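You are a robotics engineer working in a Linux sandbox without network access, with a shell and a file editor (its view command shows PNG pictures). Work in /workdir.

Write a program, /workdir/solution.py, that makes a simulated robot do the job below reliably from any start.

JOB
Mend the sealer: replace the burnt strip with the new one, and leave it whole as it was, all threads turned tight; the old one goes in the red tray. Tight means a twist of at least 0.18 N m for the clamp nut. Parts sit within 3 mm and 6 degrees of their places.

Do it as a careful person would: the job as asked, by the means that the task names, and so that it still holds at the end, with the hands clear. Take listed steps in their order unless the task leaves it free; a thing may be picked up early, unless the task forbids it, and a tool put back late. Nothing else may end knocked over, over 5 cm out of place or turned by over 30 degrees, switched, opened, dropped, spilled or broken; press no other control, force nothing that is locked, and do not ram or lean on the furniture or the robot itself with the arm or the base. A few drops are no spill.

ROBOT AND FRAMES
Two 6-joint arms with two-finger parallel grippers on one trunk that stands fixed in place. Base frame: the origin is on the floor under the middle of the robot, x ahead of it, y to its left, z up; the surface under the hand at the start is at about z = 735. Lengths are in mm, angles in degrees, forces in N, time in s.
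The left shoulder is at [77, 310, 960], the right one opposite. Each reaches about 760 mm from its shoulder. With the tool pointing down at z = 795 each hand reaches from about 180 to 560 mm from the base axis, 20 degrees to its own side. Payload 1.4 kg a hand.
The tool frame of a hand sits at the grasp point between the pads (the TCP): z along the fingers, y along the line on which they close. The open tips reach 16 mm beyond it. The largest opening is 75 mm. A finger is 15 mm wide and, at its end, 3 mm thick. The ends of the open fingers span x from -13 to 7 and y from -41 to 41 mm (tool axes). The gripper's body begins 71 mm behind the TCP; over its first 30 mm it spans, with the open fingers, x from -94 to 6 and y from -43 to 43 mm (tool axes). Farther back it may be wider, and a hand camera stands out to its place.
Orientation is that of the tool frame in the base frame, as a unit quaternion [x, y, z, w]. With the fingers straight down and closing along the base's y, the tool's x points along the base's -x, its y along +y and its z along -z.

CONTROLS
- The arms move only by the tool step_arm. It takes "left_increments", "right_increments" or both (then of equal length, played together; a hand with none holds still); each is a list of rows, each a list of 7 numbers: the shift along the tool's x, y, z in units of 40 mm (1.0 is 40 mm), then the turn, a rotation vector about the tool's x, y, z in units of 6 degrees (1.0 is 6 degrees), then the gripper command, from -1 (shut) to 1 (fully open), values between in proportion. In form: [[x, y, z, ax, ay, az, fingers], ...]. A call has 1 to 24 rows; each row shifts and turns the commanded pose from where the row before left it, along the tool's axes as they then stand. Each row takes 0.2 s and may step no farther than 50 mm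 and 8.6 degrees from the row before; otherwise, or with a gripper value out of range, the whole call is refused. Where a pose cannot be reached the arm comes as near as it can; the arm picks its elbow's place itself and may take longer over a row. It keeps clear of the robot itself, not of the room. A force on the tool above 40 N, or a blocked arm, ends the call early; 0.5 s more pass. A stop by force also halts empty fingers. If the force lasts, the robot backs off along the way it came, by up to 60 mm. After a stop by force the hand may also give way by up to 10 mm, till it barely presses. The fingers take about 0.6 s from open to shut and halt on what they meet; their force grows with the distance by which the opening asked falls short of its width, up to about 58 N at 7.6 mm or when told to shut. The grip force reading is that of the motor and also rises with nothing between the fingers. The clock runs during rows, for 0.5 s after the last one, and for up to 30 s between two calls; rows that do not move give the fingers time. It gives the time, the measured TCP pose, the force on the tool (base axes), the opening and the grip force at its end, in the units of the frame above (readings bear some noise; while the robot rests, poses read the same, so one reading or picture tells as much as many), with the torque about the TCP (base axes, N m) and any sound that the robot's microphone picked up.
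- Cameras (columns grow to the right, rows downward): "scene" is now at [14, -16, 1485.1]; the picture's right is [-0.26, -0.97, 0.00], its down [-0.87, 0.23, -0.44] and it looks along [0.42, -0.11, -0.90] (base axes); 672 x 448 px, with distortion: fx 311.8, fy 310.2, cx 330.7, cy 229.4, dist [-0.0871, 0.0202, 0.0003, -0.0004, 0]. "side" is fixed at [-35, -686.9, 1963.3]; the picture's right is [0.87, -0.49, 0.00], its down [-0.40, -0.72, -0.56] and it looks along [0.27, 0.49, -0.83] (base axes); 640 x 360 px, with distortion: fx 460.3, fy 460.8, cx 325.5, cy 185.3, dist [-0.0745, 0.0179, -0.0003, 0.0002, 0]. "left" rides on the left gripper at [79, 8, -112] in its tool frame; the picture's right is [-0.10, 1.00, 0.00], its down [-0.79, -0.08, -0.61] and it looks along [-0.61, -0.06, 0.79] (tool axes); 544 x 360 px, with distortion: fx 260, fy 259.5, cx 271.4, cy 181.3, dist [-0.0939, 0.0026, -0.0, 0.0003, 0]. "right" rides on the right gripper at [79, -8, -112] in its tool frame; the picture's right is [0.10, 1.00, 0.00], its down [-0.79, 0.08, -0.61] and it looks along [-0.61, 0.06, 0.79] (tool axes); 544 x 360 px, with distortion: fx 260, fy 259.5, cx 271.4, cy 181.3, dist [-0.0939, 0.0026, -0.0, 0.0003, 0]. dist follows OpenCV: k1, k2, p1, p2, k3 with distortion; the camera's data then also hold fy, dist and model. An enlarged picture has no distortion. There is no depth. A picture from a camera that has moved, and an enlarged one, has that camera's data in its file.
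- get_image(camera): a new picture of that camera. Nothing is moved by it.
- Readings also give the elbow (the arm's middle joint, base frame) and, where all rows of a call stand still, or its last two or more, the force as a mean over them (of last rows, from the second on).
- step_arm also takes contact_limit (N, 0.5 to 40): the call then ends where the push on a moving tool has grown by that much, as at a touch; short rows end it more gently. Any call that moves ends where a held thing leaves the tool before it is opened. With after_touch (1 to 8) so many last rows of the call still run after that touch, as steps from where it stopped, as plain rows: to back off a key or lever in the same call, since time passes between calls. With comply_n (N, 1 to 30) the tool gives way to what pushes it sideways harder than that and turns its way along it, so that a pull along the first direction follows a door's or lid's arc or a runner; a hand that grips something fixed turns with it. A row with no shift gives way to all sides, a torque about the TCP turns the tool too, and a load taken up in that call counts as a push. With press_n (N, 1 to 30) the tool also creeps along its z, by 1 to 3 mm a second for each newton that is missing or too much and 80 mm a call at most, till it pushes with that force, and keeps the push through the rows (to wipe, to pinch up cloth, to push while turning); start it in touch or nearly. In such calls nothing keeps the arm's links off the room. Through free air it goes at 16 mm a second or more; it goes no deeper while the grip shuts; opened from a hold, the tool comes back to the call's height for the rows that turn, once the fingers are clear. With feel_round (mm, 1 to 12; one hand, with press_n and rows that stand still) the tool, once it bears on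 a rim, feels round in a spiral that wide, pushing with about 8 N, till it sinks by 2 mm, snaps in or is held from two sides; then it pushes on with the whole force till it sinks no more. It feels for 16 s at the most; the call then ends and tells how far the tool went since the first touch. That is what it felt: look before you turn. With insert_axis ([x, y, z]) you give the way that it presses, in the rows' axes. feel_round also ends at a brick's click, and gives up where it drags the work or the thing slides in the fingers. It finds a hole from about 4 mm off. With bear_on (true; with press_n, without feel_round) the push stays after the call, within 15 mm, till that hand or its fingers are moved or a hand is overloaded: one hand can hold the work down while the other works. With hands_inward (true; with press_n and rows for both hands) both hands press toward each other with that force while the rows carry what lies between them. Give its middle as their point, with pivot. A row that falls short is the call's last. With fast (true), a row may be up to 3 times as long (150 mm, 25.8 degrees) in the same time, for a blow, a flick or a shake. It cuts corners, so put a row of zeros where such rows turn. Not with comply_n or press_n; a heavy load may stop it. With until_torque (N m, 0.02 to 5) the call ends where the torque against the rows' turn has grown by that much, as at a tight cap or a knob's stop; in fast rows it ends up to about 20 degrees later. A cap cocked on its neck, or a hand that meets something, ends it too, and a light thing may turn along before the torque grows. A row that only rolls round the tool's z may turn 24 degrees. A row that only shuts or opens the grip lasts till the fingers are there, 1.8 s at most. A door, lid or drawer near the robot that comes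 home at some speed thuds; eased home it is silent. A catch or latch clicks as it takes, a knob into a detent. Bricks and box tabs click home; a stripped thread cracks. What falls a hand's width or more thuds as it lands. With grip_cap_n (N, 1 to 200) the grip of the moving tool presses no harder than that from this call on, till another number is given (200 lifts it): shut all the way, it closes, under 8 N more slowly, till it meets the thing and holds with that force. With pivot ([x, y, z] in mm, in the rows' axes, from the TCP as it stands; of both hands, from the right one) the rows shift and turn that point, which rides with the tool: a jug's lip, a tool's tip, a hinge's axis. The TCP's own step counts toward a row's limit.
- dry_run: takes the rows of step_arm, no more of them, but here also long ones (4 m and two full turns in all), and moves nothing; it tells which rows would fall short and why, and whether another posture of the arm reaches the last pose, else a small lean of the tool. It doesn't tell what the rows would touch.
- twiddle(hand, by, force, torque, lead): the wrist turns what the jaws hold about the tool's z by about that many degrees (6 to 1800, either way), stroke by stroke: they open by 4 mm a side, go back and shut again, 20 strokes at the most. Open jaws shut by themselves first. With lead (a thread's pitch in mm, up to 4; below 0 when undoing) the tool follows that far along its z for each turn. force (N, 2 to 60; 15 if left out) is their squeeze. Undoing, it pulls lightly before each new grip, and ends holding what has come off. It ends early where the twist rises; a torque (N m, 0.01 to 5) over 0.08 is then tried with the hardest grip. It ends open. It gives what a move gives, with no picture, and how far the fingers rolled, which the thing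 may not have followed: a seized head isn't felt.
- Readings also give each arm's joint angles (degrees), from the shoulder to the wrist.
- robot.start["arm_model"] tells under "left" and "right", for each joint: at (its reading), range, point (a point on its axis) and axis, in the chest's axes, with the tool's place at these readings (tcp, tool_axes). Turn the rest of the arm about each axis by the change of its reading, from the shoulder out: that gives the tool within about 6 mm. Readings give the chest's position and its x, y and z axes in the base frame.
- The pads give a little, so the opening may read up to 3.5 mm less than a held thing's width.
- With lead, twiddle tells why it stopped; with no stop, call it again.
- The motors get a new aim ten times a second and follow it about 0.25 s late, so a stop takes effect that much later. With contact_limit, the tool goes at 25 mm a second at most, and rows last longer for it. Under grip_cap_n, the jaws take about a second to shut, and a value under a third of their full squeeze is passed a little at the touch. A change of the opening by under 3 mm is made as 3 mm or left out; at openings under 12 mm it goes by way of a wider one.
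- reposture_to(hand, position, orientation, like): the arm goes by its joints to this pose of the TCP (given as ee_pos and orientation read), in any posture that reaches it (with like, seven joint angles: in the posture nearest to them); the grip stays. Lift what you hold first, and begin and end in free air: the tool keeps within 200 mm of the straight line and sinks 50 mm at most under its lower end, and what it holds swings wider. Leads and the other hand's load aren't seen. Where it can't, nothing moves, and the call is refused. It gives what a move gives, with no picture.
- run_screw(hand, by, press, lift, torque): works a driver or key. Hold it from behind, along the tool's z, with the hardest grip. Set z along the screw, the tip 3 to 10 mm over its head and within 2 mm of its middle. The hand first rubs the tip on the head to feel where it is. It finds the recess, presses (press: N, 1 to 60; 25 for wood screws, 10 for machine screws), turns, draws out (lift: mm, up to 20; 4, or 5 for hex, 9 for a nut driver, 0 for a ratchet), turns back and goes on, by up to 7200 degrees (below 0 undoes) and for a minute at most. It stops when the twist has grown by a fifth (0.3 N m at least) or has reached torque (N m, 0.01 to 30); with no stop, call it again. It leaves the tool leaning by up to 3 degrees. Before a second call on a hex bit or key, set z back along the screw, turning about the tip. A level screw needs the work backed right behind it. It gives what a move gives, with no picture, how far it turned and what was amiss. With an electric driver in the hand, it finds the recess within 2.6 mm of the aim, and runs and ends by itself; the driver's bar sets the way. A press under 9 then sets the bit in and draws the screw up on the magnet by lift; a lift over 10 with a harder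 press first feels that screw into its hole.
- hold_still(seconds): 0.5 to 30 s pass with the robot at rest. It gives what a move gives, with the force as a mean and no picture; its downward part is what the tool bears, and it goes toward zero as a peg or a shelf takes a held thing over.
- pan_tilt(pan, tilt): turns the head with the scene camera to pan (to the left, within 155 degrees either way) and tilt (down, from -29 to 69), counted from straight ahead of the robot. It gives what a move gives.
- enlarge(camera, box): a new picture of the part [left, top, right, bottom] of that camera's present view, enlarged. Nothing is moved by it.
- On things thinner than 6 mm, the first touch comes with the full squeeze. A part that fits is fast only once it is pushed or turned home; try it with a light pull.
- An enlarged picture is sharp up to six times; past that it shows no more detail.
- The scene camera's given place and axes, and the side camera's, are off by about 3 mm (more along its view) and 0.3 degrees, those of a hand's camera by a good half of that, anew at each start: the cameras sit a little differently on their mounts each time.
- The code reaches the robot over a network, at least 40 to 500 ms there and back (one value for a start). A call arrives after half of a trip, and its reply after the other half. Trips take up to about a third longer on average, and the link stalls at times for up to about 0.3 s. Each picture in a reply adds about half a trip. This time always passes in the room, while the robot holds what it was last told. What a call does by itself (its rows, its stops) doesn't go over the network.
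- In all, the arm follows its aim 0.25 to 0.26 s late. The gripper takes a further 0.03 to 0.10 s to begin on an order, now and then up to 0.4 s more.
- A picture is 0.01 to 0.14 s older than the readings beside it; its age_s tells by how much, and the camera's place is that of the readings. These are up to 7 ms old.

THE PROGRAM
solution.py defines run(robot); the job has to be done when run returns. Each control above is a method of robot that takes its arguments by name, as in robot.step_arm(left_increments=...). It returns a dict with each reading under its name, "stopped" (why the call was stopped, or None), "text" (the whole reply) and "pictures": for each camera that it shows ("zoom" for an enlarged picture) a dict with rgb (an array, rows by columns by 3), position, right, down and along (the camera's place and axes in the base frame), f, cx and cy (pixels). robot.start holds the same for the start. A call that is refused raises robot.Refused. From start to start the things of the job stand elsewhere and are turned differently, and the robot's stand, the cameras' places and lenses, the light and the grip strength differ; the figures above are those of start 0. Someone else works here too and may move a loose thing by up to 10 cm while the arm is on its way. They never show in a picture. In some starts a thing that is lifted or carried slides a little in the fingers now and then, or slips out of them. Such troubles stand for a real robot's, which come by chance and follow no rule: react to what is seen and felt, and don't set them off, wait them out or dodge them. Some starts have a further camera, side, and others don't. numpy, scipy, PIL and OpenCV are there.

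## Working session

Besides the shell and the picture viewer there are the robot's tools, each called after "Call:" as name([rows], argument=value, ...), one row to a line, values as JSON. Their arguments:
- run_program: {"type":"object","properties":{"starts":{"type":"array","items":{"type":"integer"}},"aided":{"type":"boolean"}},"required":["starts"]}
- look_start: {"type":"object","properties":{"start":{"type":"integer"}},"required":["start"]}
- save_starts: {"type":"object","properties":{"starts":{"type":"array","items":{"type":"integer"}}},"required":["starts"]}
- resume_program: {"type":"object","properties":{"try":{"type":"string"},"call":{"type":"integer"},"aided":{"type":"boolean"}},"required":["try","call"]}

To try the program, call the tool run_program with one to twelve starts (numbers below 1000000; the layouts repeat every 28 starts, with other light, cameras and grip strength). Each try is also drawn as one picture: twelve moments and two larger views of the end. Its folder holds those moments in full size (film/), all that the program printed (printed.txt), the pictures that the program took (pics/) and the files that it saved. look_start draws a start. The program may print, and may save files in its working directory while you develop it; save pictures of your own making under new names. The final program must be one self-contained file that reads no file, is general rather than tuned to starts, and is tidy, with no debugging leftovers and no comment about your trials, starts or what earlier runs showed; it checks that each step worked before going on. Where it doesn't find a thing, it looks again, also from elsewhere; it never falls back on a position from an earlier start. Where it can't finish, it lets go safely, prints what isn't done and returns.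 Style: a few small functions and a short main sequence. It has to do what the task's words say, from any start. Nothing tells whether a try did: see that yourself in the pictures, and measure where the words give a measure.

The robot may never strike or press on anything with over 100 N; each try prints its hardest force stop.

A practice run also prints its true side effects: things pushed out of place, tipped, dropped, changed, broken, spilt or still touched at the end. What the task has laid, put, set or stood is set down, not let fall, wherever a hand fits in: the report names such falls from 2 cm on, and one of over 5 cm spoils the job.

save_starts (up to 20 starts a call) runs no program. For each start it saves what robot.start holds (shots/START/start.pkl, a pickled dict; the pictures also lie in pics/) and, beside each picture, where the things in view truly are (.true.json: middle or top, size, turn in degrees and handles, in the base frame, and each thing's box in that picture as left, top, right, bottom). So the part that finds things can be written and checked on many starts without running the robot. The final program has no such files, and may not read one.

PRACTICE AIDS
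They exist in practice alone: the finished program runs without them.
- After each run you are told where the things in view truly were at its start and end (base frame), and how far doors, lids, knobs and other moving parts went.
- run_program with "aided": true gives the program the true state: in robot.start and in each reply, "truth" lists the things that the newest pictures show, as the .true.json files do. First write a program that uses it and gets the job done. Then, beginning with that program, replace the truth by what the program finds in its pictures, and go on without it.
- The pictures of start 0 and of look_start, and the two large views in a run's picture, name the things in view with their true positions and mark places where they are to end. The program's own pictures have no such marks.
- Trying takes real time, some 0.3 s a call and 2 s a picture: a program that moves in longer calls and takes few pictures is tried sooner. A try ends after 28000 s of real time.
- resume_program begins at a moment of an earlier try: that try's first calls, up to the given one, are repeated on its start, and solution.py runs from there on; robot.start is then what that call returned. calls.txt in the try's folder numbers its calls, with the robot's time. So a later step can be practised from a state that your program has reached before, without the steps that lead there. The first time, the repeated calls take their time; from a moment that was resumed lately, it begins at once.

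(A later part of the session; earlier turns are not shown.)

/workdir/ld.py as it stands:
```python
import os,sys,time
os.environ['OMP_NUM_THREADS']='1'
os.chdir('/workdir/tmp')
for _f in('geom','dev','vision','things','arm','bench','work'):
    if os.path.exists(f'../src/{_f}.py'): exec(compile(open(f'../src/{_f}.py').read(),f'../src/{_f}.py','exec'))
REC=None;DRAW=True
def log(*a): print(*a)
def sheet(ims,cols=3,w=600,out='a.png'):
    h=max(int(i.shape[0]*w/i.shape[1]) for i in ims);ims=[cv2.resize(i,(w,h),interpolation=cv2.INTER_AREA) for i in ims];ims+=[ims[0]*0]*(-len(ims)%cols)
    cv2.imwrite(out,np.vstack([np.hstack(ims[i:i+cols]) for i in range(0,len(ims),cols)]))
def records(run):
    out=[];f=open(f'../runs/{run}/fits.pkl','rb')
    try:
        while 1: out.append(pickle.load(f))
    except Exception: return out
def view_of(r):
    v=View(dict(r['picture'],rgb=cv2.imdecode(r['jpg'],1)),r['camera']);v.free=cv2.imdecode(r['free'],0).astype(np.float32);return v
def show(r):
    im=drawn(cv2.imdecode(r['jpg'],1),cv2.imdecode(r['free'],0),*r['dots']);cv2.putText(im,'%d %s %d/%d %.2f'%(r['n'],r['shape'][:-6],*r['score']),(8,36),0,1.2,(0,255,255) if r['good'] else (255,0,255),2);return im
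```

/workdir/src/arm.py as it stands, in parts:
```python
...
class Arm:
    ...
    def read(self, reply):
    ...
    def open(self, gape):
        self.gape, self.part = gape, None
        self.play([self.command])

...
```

```bash
cd /workdir && cp solution.py keep_020.py && cp -r src src_020 && for s in 1 2 3 4 6 7 8 10 16 17 20 23; do echo "== $s  wiggles $(grep -c wiggle runs/020_start$s/log.txt) BAD $(grep BAD runs/020_start$s/log.txt | awk '{print $4}' | sort | uniq -c | tr -s ' \n' ' ')"; grep -E 'MISHAP|FAILED|CRASH|SOUND|twist|INSERTED.* [1-9]$' runs/020_start$s/log.txt | cut -c1-170;  grep STOP runs/020_start$s/log.txt | grep -v 'torque grew' | cut -c1-250; done
```

```text
== 1  wiggles 0 BAD  3 sealer_shape 
[8 11] FAILED the new strip is nowhere to be seen
== 2  wiggles 0 BAD  86 sealer_shape 
[25 32] MISHAP the right hand did not see the sealer
[46 61] MISHAP the right hand did not see the sealer
[67 88] MISHAP the right hand did not see the sealer
[88 116] MISHAP the right hand did not see the sealer
[109 143] MISHAP the right hand did not see the sealer
[127 167] MISHAP the right hand did not see the sealer
[154 200] MISHAP the right hand did not see the sealer
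[170 223] MISHAP the right hand did not see the sealer
[187 247] MISHAP the right hand did not see the sealer
[207 274] MISHAP the right hand did not see the sealer
[207 274] FAILED the right nut could not be brought to its place
[49 64] STOP out of reach ['clock: 63.5', 'right hand out of reach, approached as far as the arm can: row 2 (row 2: joint 4 at its end (1 is at the shoulder); short by 12.0 mm and 0.0 degrees)', "right joints allow a turn about the tool's z of: [10.0
[70 91] STOP out of reach ['clock: 90.9', 'right hand out of reach, approached as far as the arm can: row 2 (row 2: joint 4 at its end (1 is at the shoulder); short by 12.0 mm and 0.0 degrees)', "right joints allow a turn about the tool's z of: [10.0
[91 118] STOP out of reach ['clock: 118.3', 'right hand out of reach, approached as far as the arm can: row 1 (row 1: joint 4 at its end (1 is at the shoulder); short by 6.0 mm and 0.0 degrees)', "right joints allow a turn about the tool's z of: [10.
[112 146] STOP out of reach ['clock: 145.8', 'right hand out of reach, approached as far as the arm can: row 2 (row 2: joint 4 at its end (1 is at the shoulder); short by 10.0 mm and 0.0 degrees)', "right joints allow a turn about the tool's z of: [1
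[130 170] STOP out of reach ['clock: 170.0', 'right hand out of reach, approached as far as the arm can: row 1 (row 1: joint 4 at its end (1 is at the shoulder); short by 7.0 mm and 0.0 degrees)', "right joints allow a turn about the tool's z of: [10
[173 226] STOP out of reach ['clock: 225.9', 'right hand out of reach, approached as far as the arm can: row 2 (row 2: joint 4 at its end (1 is at the shoulder); short by 11.0 mm and 0.0 degrees)', "right joints allow a turn about the tool's z of: [1
[190 250] STOP out of reach ['clock: 249.7', 'right hand out of reach, approached as far as the arm can: row 1 (row 1: joint 4 at its end (1 is at the shoulder); short by 9.0 mm and 0.0 degrees)', "right joints allow a turn about the tool's z of: [10
== 3  wiggles 4 BAD  6 collar_shape 1 cover_shape 7 sealer_shape 
[351 602] MISHAP the cover has been moved
[468 741] MISHAP the left collar was not where it had been
[507 781] MISHAP the left collar was not where it had been
[677 1046]    twist [ 0.47 -0.02  0.33] [ 4.1 -7.2 -1.8]
[789 1244]    twist [ 0.19 -0.07  0.39] [-3.5 -5.  -0.5]
== 4  wiggles 4 BAD  2 collar_shape 4 sealer_shape 
[565 776] INSERTED right collar 2
[760 1044]    twist [ 0.27 -0.02  0.36] [ 5.1 -7.4  2.2]
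[876 1236]    twist [ 0.31 -0.16  0.4 ] [-6.7 -3.4  0.9]
== 6  wiggles 2 BAD  12 sealer_shape 3 tray_shape 
[346 560] MISHAP the tray was not where it had been
[601 840] MISHAP the left hand did not see the sealer
[751 1061] MISHAP the left hand did not see the sealer
[783 1103] MISHAP the fingers missed the left nut
[798 1125] MISHAP the fingers missed the left nut
[814 1148] MISHAP the fingers missed the left nut
[829 1169] MISHAP the fingers missed the left nut
[843 1189] MISHAP the fingers missed the left nut
[860 1212] MISHAP the fingers missed the left nut
[877 1235] MISHAP the fingers missed the left nut
[895 1259] MISHAP the fingers missed the left nut
[895 1259] FAILED the left nut could not be brought to its place
[601 840] STOP out of reach ['clock: 839.7', 'left hand out of reach, approached as far as the arm can: row 3 (row 3: joint 4 at its end (1 is at the shoulder); short by 7.0 mm and 0.0 degrees)', "left joints allow a turn about the tool's z of: [0.0,
[604 842] STOP out of reach ['clock: 842.4', 'left hand out of reach, approached as far as the arm can: row 1 (row 1: joint 4 at its end (1 is at the shoulder); short by 7.0 mm and 0.0 degrees)', "left joints allow a turn about the tool's z of: [0.0,
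[754 1064] STOP out of reach ['clock: 1064.5', "left hand out of reach, approached as far as the arm can: row 2 (row 2: the arm can't take that pose from this posture; short by 19.0 mm and 1.0 degrees)", "left joints allow a turn about the tool's z o
== 7  wiggles 1 BAD  21 sealer_shape 1 tray_shape 
[300 510] MISHAP the left arm was stopped on its way
[662 962]    twist [-0.01 -0.14  0.43] [-2.   0.5  3.3]
[784 1170]    twist [ 0.24 -0.08  0.4 ] [-1.8 -1.9  1.8]
[300 510] STOP stopped in row 8 (left hand): the held thing left the tool; the commanded pose is now the measured one ['clock: 510.3', "left joints allow a turn about the tool's z of: [110.0, -130.0]", 'stopped in row 8 (left hand): the held thing le
== 8  wiggles 1 BAD 
[591 826]    twist [0.09 0.05 0.37] [ 4.6 -3.7  1.4]
[721 1019]    twist [ 0.27 -0.03  0.42] [-4.9 -5.7  0.4]
== 10  wiggles 0 BAD  2 cover_shape 
[378 614] MISHAP the cover was not where it had been
[603 937]    twist [-0.03 -0.02  0.45] [ 3.2 -5.   1.4]
[723 1145]    twist [ 0.22 -0.1   0.33] [-4.9 -3.8  0.8]
== 16  wiggles 5 BAD 
[632 905]    twist [ 0.07 -0.15  0.41] [-3.6 -2.3  0.1]
[764 1121]    twist [0.03 0.15 0.36] [-2.5 -3.6  0.9]
== 17  wiggles 2 BAD  4 sealer_shape 
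[573 848]    twist [ 0.26 -0.28  0.36] [-5.7  0.2 -0.2]
[695 1039]    twist [0.08 0.04 0.38] [-1.7 -1.5 -0.7]
== 20  wiggles 0 BAD  2 collar_shape 
[474 634] MISHAP the left collar does not sit well in the fingers
[660 875]    twist [0.12 0.02 0.33] [-3.2 -0.3 -0.5]
[788 1070]    twist [ 0.2  -0.06  0.35] [-2.6 -1.9  0.7]
== 23  wiggles 1 BAD 
[618 974]    twist [0.29 0.19 0.44] [ 9.2 -6.6 -0.3]
[755 1198]    twist [0.17 0.01 0.34] [-2.  -3.5  0.6]
```

```bash
cd /workdir && cat runs/020_start1/log.txt | cut -c1-220; grep -v settle runs/020_start2/log.txt | head -50 | cut -c1-200
```

```text
[4 6]    FIT sealer_shape BAD 79 371 0.08
[6 8]    FIT sealer_shape BAD 88 371 0.09
[8 11]    FIT sealer_shape BAD 85 372 0.1
[8 11] FAILED the new strip is nowhere to be seen
[8 11] END 12
[5 4]    search new strip [(array([-133.15, -274.41,   90.  ]), 0.38), (array([  68.4 , -127.79,  166.  ]), 0.31)]
[5 4]    surveyed new strip [-133.15 -274.41  -58.      0.      0.     90.  ] ERR [ 1. -4. -8.] yaw 0.0 TRUE [-135. -270.  -50.] yaw -90.0 tilt 0
[8 7]    search tray [(array([-31.02, 329.91,   0.  ]), 0.87), (array([67.96, 12.21, 88.  ]), 0.08)]
[8 7]    surveyed tray [-31.02 329.91 -58.     0.     0.    -0.  ] ERR [0. 0. 0.] yaw -90.0 TRUE [-30. 330. -58.] yaw -90.0 tilt 0
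[8 7] MOVE right nut mat right [   0.37 -120.     -0.18] [   0.62 -200.     -0.18] True
[10 13]    FIT sealer_shape good 116 217 0.14
[10 13]    look [ 4.85  3.34 -3.86 -1.33  1.35 -0.24] tip [-36.41 -95.8  116.72] sd [1.04 0.58 0.53]
[12 14]    look [ 0.53  2.34  1.74 -0.19 -0.27 -0.39] tip [  -0.04 -116.7    68.85] sd [0.58 0.3  0.36]
[12 14]    strokes right -85 105
[14 18]    FIT sealer_shape good 93 126 0.16
[14 18]    look [ 1.46 -3.64  0.8  -0.66  0.23  0.15] tip [   2.41 -123.16   56.87] sd [0.24 0.39 0.42]
[17 25]    look [ 2.29  2.54  0.68  0.19  0.79 -0.23] tip [   2.98 -119.61   57.3 ] sd [0.25 0.45 0.23]
[20 28]    FIT sealer_shape BAD 61 105 0.06
[20 28]    FIT sealer_shape BAD 62 105 0.03
[22 29]    FIT sealer_shape BAD 56 108 0.06
[22 29]    FIT sealer_shape BAD 58 106 0.03
[24 31]    FIT sealer_shape BAD 73 118 0.07
[24 31]    FIT sealer_shape BAD 76 116 0.05
[25 32] MISHAP the right hand did not see the sealer
[28 36] MOVE right nut mat right [   0.37 -120.     -0.18] [   0.62 -200.     -0.18] True
[30 39]    FIT sealer_shape BAD 65 199 0.09
[30 39]    FIT sealer_shape BAD 62 202 0.07
[32 41]    FIT sealer_shape BAD 79 232 0.05
[32 41]    FIT sealer_shape BAD 76 230 0.06
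[34 43]    FIT sealer_shape good 148 249 0.1
[34 43]    look [ 4.29  4.7  -3.5  -1.64  0.85 -0.3 ] tip [-25.12 -55.91 147.78] sd [0.96 1.24 0.65]
[36 45]    FIT sealer_shape good 159 215 0.24
[36 45]    look [ 0.89  0.62  0.34  0.06  0.03 -0.22] tip [   1.35 -119.16   67.44] sd [0.63 0.35 0.43]
[36 45]    strokes right -85 105
[38 49]    FIT sealer_shape good 97 125 0.19
[38 49]    look [ 1.48 -2.52  2.35 -0.56  0.17  0.05] tip [   2.79 -122.15   59.65] sd [0.22 0.38 0.44]
[41 56]    FIT sealer_shape BAD 73 123 0.09
[41 56]    FIT sealer_shape BAD 82 122 0.09
[43 57]    FIT sealer_shape BAD 69 118 0.07
[43 57]    FIT sealer_shape BAD 72 120 0.04
[45 59]    FIT sealer_shape BAD 66 108 0.07
[45 59]    FIT sealer_shape BAD 69 106 0.04
[46 61] MISHAP the right hand did not see the sealer
[49 64] STOP out of reach ['clock: 63.5', 'right hand out of reach, approached as far as the arm can: row 2 (row 2: joint 4 at its end (1 is at the shoulder); short by 12.0 mm and 0.0 degrees)', "righ
[49 64] MOVE right nut mat right [   0.37 -120.     -0.18] [   0.62 -200.     -0.18] True
[51 67]    FIT sealer_shape BAD 63 199 0.08
[51 67]    FIT sealer_shape BAD 64 198 0.09
[53 69]    FIT sealer_shape BAD 76 228 0.05
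[53 69]    FIT sealer_shape BAD 79 230 0.06
[55 71]    look [ 4.24  5.19 -3.14 -1.8   0.93 -0.43] tip [-24.94 -54.75 148.76] sd [0.75 0.67 0.41]
[57 73]    look [ 1.15 -0.01  0.26  0.05 -0.13 -0.19] tip [   1.14 -119.71   69.24] sd [0.54 0.28 0.33]
[57 73]    strokes right -85 105
[59 77]    FIT sealer_shape good 100 125 0.22
[59 77]    look [ 1.57 -2.19  2.6  -0.36  0.13  0.18] tip [   2.36 -121.52   58.17] sd [0.21 0.36 0.43]
[62 83]    FIT sealer_shape BAD 65 123 0.06
```

```bash
cd /workdir && export OMP_NUM_THREADS=1 && cat > v.py <<'EOF'
exec(open('/workdir/ld.py').read())
cols=int(sys.argv[1]);ims=[]
for a in sys.argv[2:]:
    run,ns=a.split(':');R=records(run)
    for n in ns.split(','):
        ims+=[show(r) for r in R if r['n']==int(n)][:1]
sheet(ims,cols,1800//cols if cols>2 else 800)
EOF
python3 v.py 3 020_start1:4,6 020_start2:10,14,20,24,30,32,34
```

```text
(no output)
```

View /workdir/tmp/a.png

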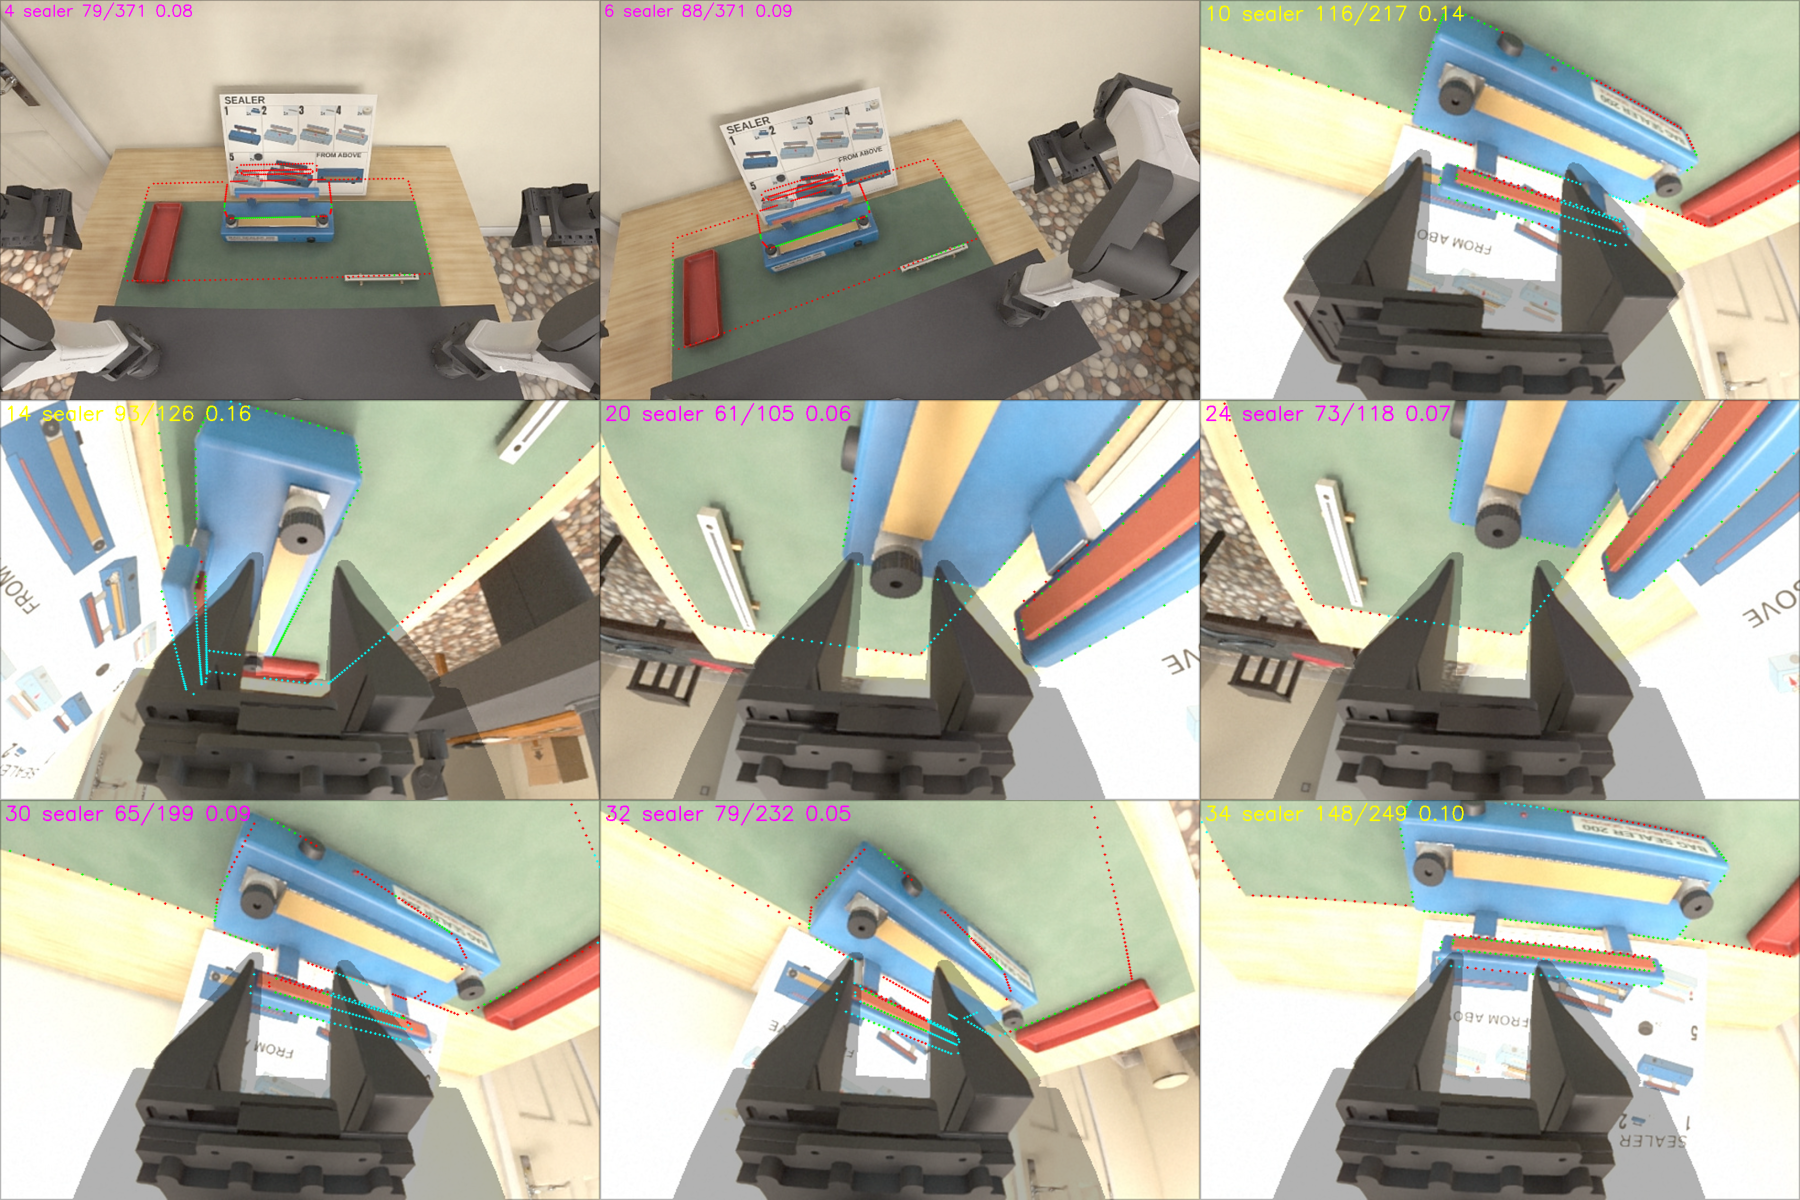

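```bash
cd /workdir && export OMP_NUM_THREADS=1 && for s in 3 4 6 7 10 17 20; do echo -n "$s: "; grep BAD runs/020_start$s/log.txt | awk '{printf "%s %s %s/%s %s; ", substr($1,2), substr($4,1,4), $6,$7,$8}'; echo; done; grep -v settle runs/020_start6/log.txt | sed -n '/^\[58[0-9] /,/^\[612 /p' | cut -c1-200 | head -50
```

```text
3: 229 seal 113/159 0.07; 229 seal 115/159 0.05; 237 seal 113/159 0.03; 237 seal 113/158 0.01; 350 cove 108/236 0.0; 436 seal 95/133 0.1; 436 seal 95/133 0.04; 462 coll 31/73 0.08; 463 coll 25/74 0.25; 464 coll 4/39 0.0; 501 coll 31/74 0.11; 502 coll 37/74 0.32; 503 coll 5/33 0.01; 550 seal 118/141 0.08; 
4: 355 seal 28/32 0.58; 355 seal 28/32 0.4; 565 coll 39/76 0.18; 571 coll 44/74 0.28; 723 seal 100/125 0.1; 723 seal 99/124 0.07; 
6: 341 tray 50/63 0.11; 342 tray 51/63 0.07; 370 tray 50/61 0.17; 596 seal 90/115 0.1; 596 seal 92/116 0.06; 598 seal 112/137 0.09; 598 seal 116/137 0.05; 600 seal 124/146 0.09; 600 seal 124/146 0.05; 746 seal 82/107 0.09; 746 seal 82/107 0.05; 748 seal 102/127 0.09; 748 seal 103/128 0.05; 750 seal 121/147 0.09; 750 seal 122/147 0.06; 
7: 321 tray 43/56 0.28; 344 seal 30/31 0.82; 344 seal 30/31 0.73; 558 seal 83/109 0.1; 558 seal 83/109 0.05; 570 seal 82/109 0.08; 570 seal 83/109 0.05; 582 seal 85/109 0.08; 582 seal 84/109 0.05; 593 seal 84/109 0.07; 593 seal 84/109 0.05; 603 seal 87/109 0.09; 616 seal 76/105 0.08; 616 seal 76/105 0.04; 625 seal 74/103 0.07; 625 seal 74/103 0.04; 635 seal 77/105 0.08; 635 seal 77/105 0.04; 644 seal 79/107 0.08; 644 seal 79/107 0.04; 654 seal 78/107 0.08; 654 seal 77/106 0.04; 
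10: 373 cove 0/283 0.0; 374 cove 115/165 0.2; 
17: 427 seal 110/161 0.05; 427 seal 110/161 0.04; 430 seal 95/135 0.06; 430 seal 95/135 0.02; 
20: 474 coll 38/76 0.26; 474 coll 30/75 0.17; 
[580 816]    hold [-2.29 -2.76  0.64 -0.11  0.07  0.05] ERR [0.71 0.71 0.28] yaw 0.0 TRUE [ -1.  120.   29.5] yaw -116.0 tilt 0
[585 820]    look [ 0.09  0.04  0.45 -0.04 -0.   -0.08] tip [  3.6  122.24  39.26] sd [0.31 0.24 0.31]
[586 820]    hold [-2.24 -2.78  0.6  -0.2   0.05  0.05] ERR [0.74 0.44 0.31] yaw 0.0 TRUE [  1.  119.   33.5] yaw -116.0 tilt 1
[587 821] ALIGNED left nut 4 [-0.08  0.25 15.48 -0.09  0.12 -0.16]
[587 821] CHECKPOINT aligned call 587
[589 823]    hold [-2.28 -2.84  0.59 -0.55  0.18  0.05] ERR [-0.06  0.32  0.67] yaw 0.0 TRUE [  0.  120.   20.5] yaw -116.0 tilt 0
[589 823]    holes [-0.11  0.28  6.17 -0.11  0.28  6.17] [-1.5  2.2  0.9]
[589 823] INSERTED left nut 0
[589 823]    strokes left -105 45
[590 827]    stroke 105 0.3 False [-0.02  0.    0.06] [-1.1 -0.2  3.3] 25.6
[596 834]    FIT sealer_shape BAD 90 115 0.1
[596 834]    FIT sealer_shape BAD 92 116 0.06
[598 836]    FIT sealer_shape BAD 112 137 0.09
[598 836]    FIT sealer_shape BAD 116 137 0.05
[600 838]    FIT sealer_shape BAD 124 146 0.09
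[600 838]    FIT sealer_shape BAD 124 146 0.05
[601 840] STOP out of reach ['clock: 839.7', 'left hand out of reach, approached as far as the arm can: row 3 (row 3: joint 4 at its end (1 is at the shoulder); short by 7.0 mm and 0.0 degrees)', "lef
[601 840] MISHAP the left hand did not see the sealer
[604 842] STOP out of reach ['clock: 842.4', 'left hand out of reach, approached as far as the arm can: row 1 (row 1: joint 4 at its end (1 is at the shoulder); short by 7.0 mm and 0.0 degrees)', "lef
[604 842] MOVE left nut seat left [ -0.41 120.    -0.2 ] [ -0.41 120.    -0.2 ] True
[606 845]    look [ 4.49 17.29 -8.14  1.4   3.36  1.75] tip [-52.22 130.94 122.12] sd [0.65 0.49 0.52]
[614 854]    look [ 0.85 -4.61  0.58 -0.12  0.15 -0.2 ] tip [ -6.8  119.66  70.84] sd [0.45 0.26 0.28]
[614 854]    strokes left -105 40
[616 856]    FIT sealer_shape good 119 141 0.14
[616 856]    look [-0.84  0.42  0.59 -0.06  0.13  0.22] tip [ -6.16 123.3   67.01] sd [0.51 0.46 0.3 ]
[618 861]    look [ 1.09 -2.06 -1.72  0.16 -0.09  0.58] tip [ -2.86 118.8   58.15] sd [0.18 0.31 0.37]
[623 866]    look [ 1.52 -2.99 -0.13  0.18  0.12 -0.1 ] tip [  1.2  117.92  25.45] sd [0.15 0.25 0.3 ]
[626 869]    nut ERR [ 0.  -0.  -5.5] yaw 0.0 TRUE [  0.  120.   20.5] yaw 139.0 tilt 0
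[626 869] CHECKPOINT stroke call 626
[627 870]    squeeze 25.6
[632 880]    look [-0.06 -0.48  0.1   0.23  0.14 -0.08] tip [  0.33 119.56  20.93] sd [0.16 0.24 0.31]
[632 880]    nut ERR [ 0.  -0.  -5.1] yaw 0.0 TRUE [  0.  120.   20.5] yaw -75.0 tilt 0
[632 880] CHECKPOINT stroke call 632
[633 882]    squeeze 25.8
[639 893]    look [ 0.51  0.46  0.8   0.17 -0.08  0.  ] tip [  1.03 120.83  25.19] sd [0.17 0.26 0.32]
[640 894]    nut ERR [ 0.   -0.   -4.69] yaw 0.0 TRUE [  0.  120.   20.5] yaw 68.0 tilt 0
[640 894] CHECKPOINT stroke call 640
[641 895]    squeeze 25.5
[645 904]    look [0.3  0.28 0.16 0.04 0.09 0.1 ] tip [ -0.17 120.07  23.59] sd [0.17 0.25 0.3 ]
[645 904]    nut ERR [ 0.   -0.   -4.29] yaw 0.0 TRUE [  0.  120.   20.5] yaw -151.0 tilt 0
[645 904] CHECKPOINT stroke call 645
[646 906]    squeeze 25.3
[650 915]    look [-0.08 -0.47  0.08  0.01  0.02  0.06] tip [ -0.2  119.37  25.36] sd [0.17 0.25 0.3 ]
[650 915]    nut ERR [ 0.   -0.   -3.89] yaw 0.0 TRUE [  0.  120.   20.5] yaw -6.0 tilt 0
[650 915] CHECKPOINT stroke call 650
[651 916]    squeeze 25.5
[656 926]    look [-0.64  0.22 -0.83  0.11  0.06 -0.07] tip [ -2.12 120.13  20.55] sd [0.17 0.23 0.31]
[658 928]    nut ERR [ 0.   -0.   -3.49] yaw 0.0 TRUE [  0.  120.   20.5] yaw 140.0 tilt 0
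[658 928] CHECKPOINT stroke call 658
[659 930]    squeeze 25.6
```

```bash
cd /workdir && export OMP_NUM_THREADS=1 && python3 v.py 3 020_start3:229,350,436,462,463 020_start4:565 020_start6:341,596 020_start7:616 020_start10:374 020_start17:427 020_start20:474
```

```text
(no output)
```

View /workdir/tmp/a.png

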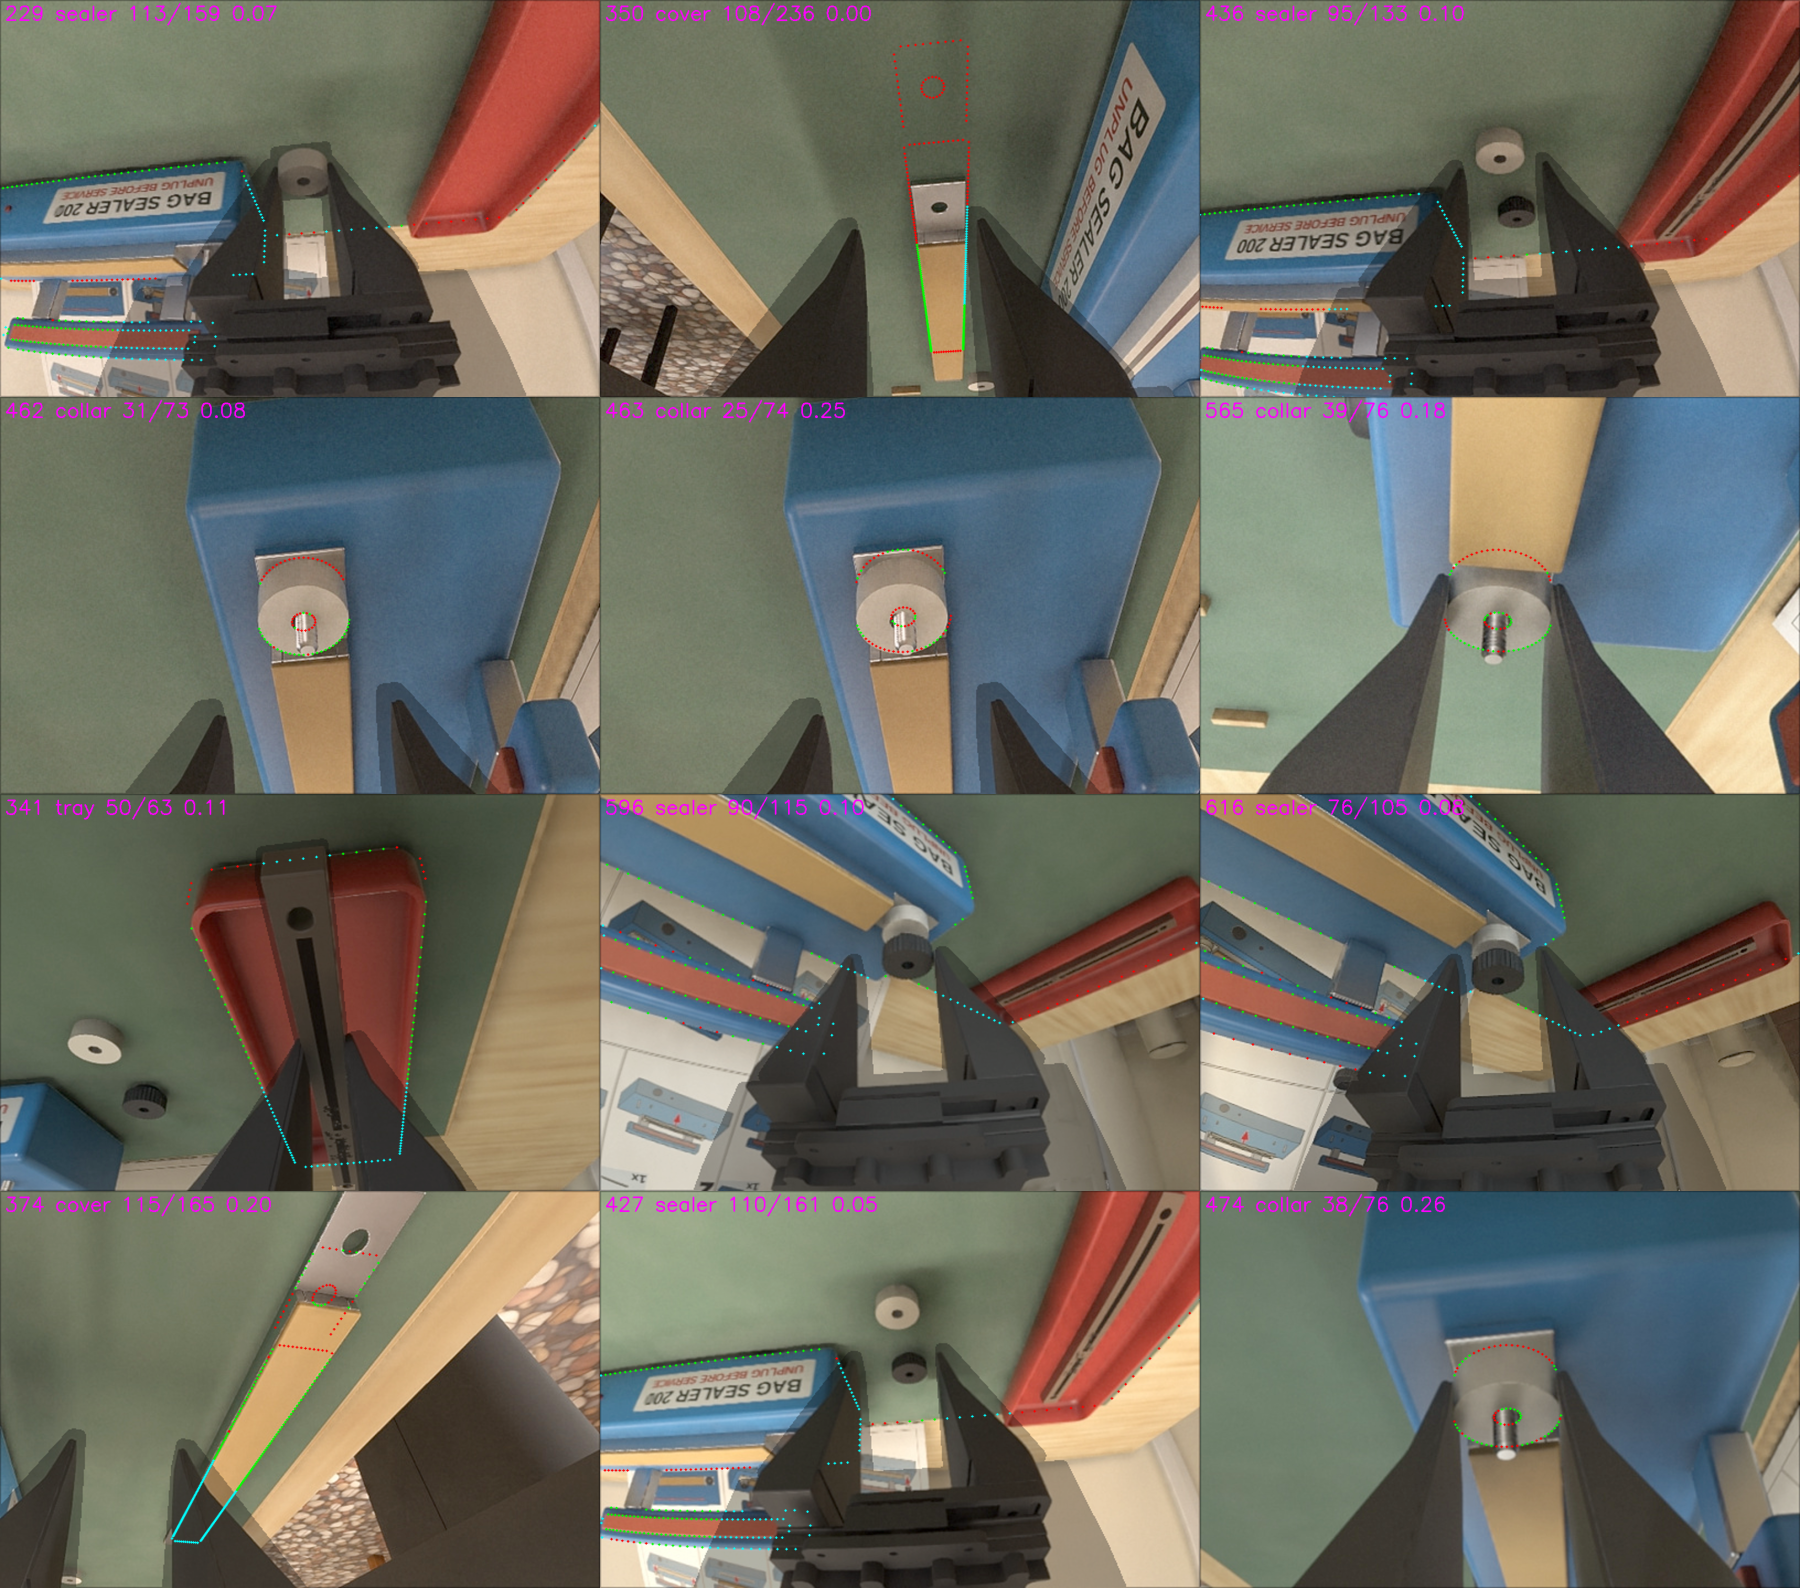

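```bash
cd /workdir && grep -v -e settle -e CHECKP runs/020_start6/log.txt | awk -F'[][ ]' '$2>=738 && $2<=800' | cut -c1-200; echo; grep -v -e settle -e CHECKP runs/020_start7/log.txt | awk -F'[][ ]' '$2>=288 && $2<=325' | cut -c1-200
```

```text
[739 1045]    hold [ 0.16 -2.86  0.48 -0.52  0.43 -0.02] ERR [0.88 0.17 0.05] yaw 0.0 TRUE [  0.  120.   23.5] yaw 174.0 tilt 1
[739 1045]    holes [0.91 0.17 8.55 0.91 0.17 8.55] [-0.2  0.   1. ]
[739 1045] INSERTED left nut 0
[739 1045]    strokes left -105 45
[740 1049]    stroke 105 0.3 False [-0.1  -0.41  0.1 ] [-11.9   6.3  -1.4] 25.6
[746 1056]    FIT sealer_shape BAD 82 107 0.09
[746 1056]    FIT sealer_shape BAD 82 107 0.05
[748 1058]    FIT sealer_shape BAD 102 127 0.09
[748 1058]    FIT sealer_shape BAD 103 128 0.05
[750 1060]    FIT sealer_shape BAD 121 147 0.09
[750 1060]    FIT sealer_shape BAD 122 147 0.06
[751 1061] MISHAP the left hand did not see the sealer
[754 1064] STOP out of reach ['clock: 1064.5', "left hand out of reach, approached as far as the arm can: row 2 (row 2: the arm can't take that pose from this posture; short by 19.0 mm and 1.0 degrees
[754 1064] MOVE left nut seat left [ -0.41 120.    -0.2 ] [ -0.41 120.    -0.2 ] True
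[756 1067]    look [  3.51  17.91 -11.4    1.89   3.73   1.76] tip [-41.86 121.15 111.16] sd [0.56 0.44 0.45]
[764 1075]    look [ 2.67 -5.33  3.48 -0.51 -0.04 -0.27] tip [ -4.41 118.47  68.93] sd [0.43 0.25 0.26]
[764 1075]    strokes left -105 45
[766 1077]    FIT sealer_shape good 106 131 0.12
[766 1077]    look [-1.41 -0.91 -0.3  -0.31  0.5   0.16] tip [ -8.8  123.58  52.98] sd [0.42 0.51 0.27]
[768 1083]    look [ 2.33 -2.26 -0.83 -0.08 -0.47  0.41] tip [ -2.04 117.27  55.08] sd [0.17 0.3  0.33]
[772 1086]    look [-0.31 -0.93 -0.86  0.22  0.2   0.  ] tip [ -0.05 118.28  20.53] sd [0.16 0.23 0.29]
[775 1089]    nut ERR [ 1.  -0.  -5.5] yaw 0.0 TRUE [ -1.  120.   20.5] yaw 68.0 tilt 0
[776 1090]    squeeze 25.6
[780 1099]    look [ 0.85 -0.37  0.66  0.11 -0.01 -0.06] tip [ -0.17 119.02  24.9 ] sd [0.17 0.26 0.3 ]
[782 1101]    nut ERR [-13.   -56.    73.92] yaw 0.0 TRUE [ 13.  176.  -58.5] yaw -116.0 tilt 0
[783 1103]    squeeze 5.1
[783 1103] MISHAP the fingers missed the left nut
[786 1106] MOVE left nut seat left [ -0.41 120.    -0.2 ] [ -0.41 120.    -0.2 ] True
[788 1111]    look [-1.03  3.71  1.38 -0.3   0.08 -0.2 ] tip [ -0.43 123.95  68.49] sd [0.38 0.24 0.26]
[788 1111]    strokes left -105 45
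[790 1113]    FIT sealer_shape good 111 133 0.14
[790 1113]    look [-1.08 -0.81 -1.08 -0.02 -0.16  0.03] tip [ -0.93 120.06  56.03] sd [0.46 0.58 0.28]
[792 1119]    look [ 1.7  -2.5  -0.54  0.04 -0.21  0.29] tip [  0.86 117.45  56.07] sd [0.17 0.3  0.33]
[796 1122]    look [-0.57 -0.81 -0.21  0.26  0.19 -0.02] tip [ -1.35 118.46  20.68] sd [0.15 0.23 0.29]
[797 1124]    nut ERR [-13.   -56.    73.92] yaw 0.0 TRUE [ 13.  176.  -58.5] yaw -116.0 tilt 0
[798 1125]    squeeze 5.1
[798 1125] MISHAP the fingers missed the left nut

[293 500]    look [ 0.26  0.17 -0.5   0.24 -0.02 -0.06] tip [-0.04 31.91 18.01] sd [0.16 0.29 0.16]
[297 505]    squeeze 12.9
[298 508]    pull [-0.6   1.14 42.52] [ 6.  -5.4 -0.7] 12.9
[299 508]    hold [ 0.85 -0.51 -0.93 -0.43  1.49 -0.22] ERR [ 0.69 -1.56 -2.37] yaw -0.1 TRUE [-1.  1. 42.] yaw -90.0 tilt 0
[300 510] STOP stopped in row 8 (left hand): the held thing left the tool; the commanded pose is now the measured one ['clock: 510.3', "left joints allow a turn about the tool's z of: [110.0, -130.0]"
[300 510] MISHAP the left arm was stopped on its way
[307 520]    search burnt strip [(array([-21.27, 150.11, 108.  ]), 0.45), (array([-27.61,  80.14, 108.  ]), 0.72)]
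[307 520]    surveyed burnt strip [-27.61  80.14   0.     0.     0.   108.  ] ERR [-4.  3.  0.] yaw 1.0 TRUE [-24.  77.   0.] yaw -73.0 tilt 0
[307 520] MOVE burnt strip tray left [-27.61  80.14 -72.  ] [-30.38 332.15  -0.  ] True
[310 527]    look [ 0.02  0.33  0.47 -0.02  0.12 -0.15] tip [-43.86 133.31  50.21] sd [0.55 0.29 0.25]
[311 527]    found burnt strip [-23.2   76.6    0.56  -0.14   0.12 -72.53] False ERR [ 0.44 -0.51  0.56] yaw 0.5 TRUE [-24.  77.   0.] yaw -73.0 tilt 0 slid 0.0
[313 530]    look [-0.04 -0.05 -0.15 -0.05 -0.13  0.01] tip [-31.66 105.16  21.71] sd [0.49 0.23 0.2 ]
[314 530]    found burnt strip [-23.39  76.54   0.67  -0.3    0.16 -72.45] False ERR [ 0.27 -0.56  0.67] yaw 0.5 TRUE [-24.  77.   0.] yaw -73.0 tilt 0 slid 0.0
[316 533]    squeeze 12.9
[317 535]    pull [ 0.46 -0.02 38.9 ] [-0.1 -0.2 -2.3] 12.9
[318 535]    hold [ 0.97 -0.5   1.4  -0.49  1.49 -0.18] ERR [-0.09  0.5  -1.81] yaw -0.6 TRUE [-24.  76.  38.] yaw -72.0 tilt 1
[320 539]    look [-1.59  0.42  0.31 -0.48  0.17 -0.23] tip [-125.49  333.65    7.18] sd [0.87 0.43 0.64]
[321 539]    FIT tray_shape BAD 43 56 0.28
[321 539]    search tray [(array([-42.39, 330.21,   0.  ]), 0.33), (array([-161.01,  202.79,    0.  ]), -0.0)]
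[322 539]    found tray [ -27.79  330.79  -54.39    0.14    0.79 -179.87] False ERR [0.57 0.54 3.61] yaw -89.9 TRUE [-30. 330. -58.] yaw -90.0 tilt 0 slid 0.0
[324 542]    look [-0.06  1.44  0.46  0.01  0.22  0.16] tip [-60.2  331.17  -3.68] sd [0.7  0.35 0.41]
[325 542]    hold [ 1.19 -0.43  1.43 -0.51  1.26 -0.21] ERR [-1.42 -0.4  -1.02] yaw -0.5 TRUE [-29. 331.  -6.] yaw 1.0 tilt 2
```

```bash
cd /workdir && export OMP_NUM_THREADS=1 && python3 v.py 2 020_start2:17,20,41,22 && cat > t16.py <<'EOF'
exec(open('/workdir/ld.py').read())
import glob
for s in (2,3,4,6,7,8,10,16,17,20,23):
    R=records(f'020_start{s}')
    for side in 'left','right':
        rs=[r for r in R if r['side']==side and r['shape']=='sealer_shape']
        if not rs: continue
        clip=[(cv2.imdecode(r['jpg'],1).max(2)>250).mean() for r in rs[::5]];mean=[cv2.imdecode(r['jpg'],1).mean() for r in rs[::5]]
        sc=np.array([r['score'] for r in rs]);print(s,side,len(rs),'clip %.2f mean %.0f'%(np.mean(clip),np.mean(mean)),'ratio',np.percentile(sc[:,0]/sc[:,1],[0,10,50]),'weak',np.percentile(sc[:,2],[0,10,50]))
EOF
python3 t16.py
```

```text
2 right 118 clip 0.33 mean 164 ratio [0.29 0.33 0.62] weak [0.02 0.04 0.07]
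3 left 77 clip 0.00 mean 88 ratio [0.7  0.71 0.89] weak [0.01 0.21 0.57]
3 right 61 clip 0.00 mean 88 ratio [0.7  0.9  0.94] weak [0.17 0.64 0.75]
4 left 65 clip 0.03 mean 109 ratio [0.75 0.79 0.91] weak [0.07 0.11 0.56]
4 right 85 clip 0.04 mean 111 ratio [0.68 0.87 0.94] weak [0.17 0.49 0.74]
6 left 113 clip 0.00 mean 83 ratio [0.69 0.77 0.83] weak [0.05 0.1  0.53]
6 right 51 clip 0.04 mean 90 ratio [0.73 0.83 0.96] weak [0.14 0.55 0.74]
7 left 78 clip 0.02 mean 79 ratio [0.72 0.73 0.79] weak [0.04 0.05 0.33]
7 right 69 clip 0.06 mean 88 ratio [0.68 0.82 0.96] weak [0.11 0.54 0.77]
8 left 55 clip 0.02 mean 95 ratio [0.74 0.77 0.85] weak [0.12 0.31 0.54]
8 right 65 clip 0.03 mean 92 ratio [0.62 0.68 0.86] weak [0.14 0.31 0.59]
10 left 54 clip 0.01 mean 106 ratio [0.68 0.69 0.85] weak [0.11 0.27 0.51]
10 right 67 clip 0.04 mean 102 ratio [0.64 0.85 0.92] weak [0.12 0.62 0.73]
16 left 56 clip 0.04 mean 88 ratio [0.74 0.79 0.84] weak [0.11 0.18 0.5 ]
16 right 71 clip 0.00 mean 74 ratio [0.7  0.85 0.94] weak [0.17 0.54 0.71]
17 left 55 clip 0.03 mean 104 ratio [0.6  0.67 0.83] weak [0.02 0.22 0.44]
17 right 67 clip 0.04 mean 102 ratio [0.65 0.85 0.93] weak [0.16 0.51 0.73]
20 left 64 clip 0.00 mean 88 ratio [0.67 0.7  0.89] weak [0.1  0.26 0.58]
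20 right 67 clip 0.02 mean 100 ratio [0.64 0.86 0.94] weak [0.14 0.53 0.7 ]
23 left 56 clip 0.01 mean 105 ratio [0.65 0.67 0.8 ] weak [0.1  0.17 0.48]
23 right 69 clip 0.04 mean 108 ratio [0.64 0.83 0.94] weak [0.16 0.54 0.75]
```

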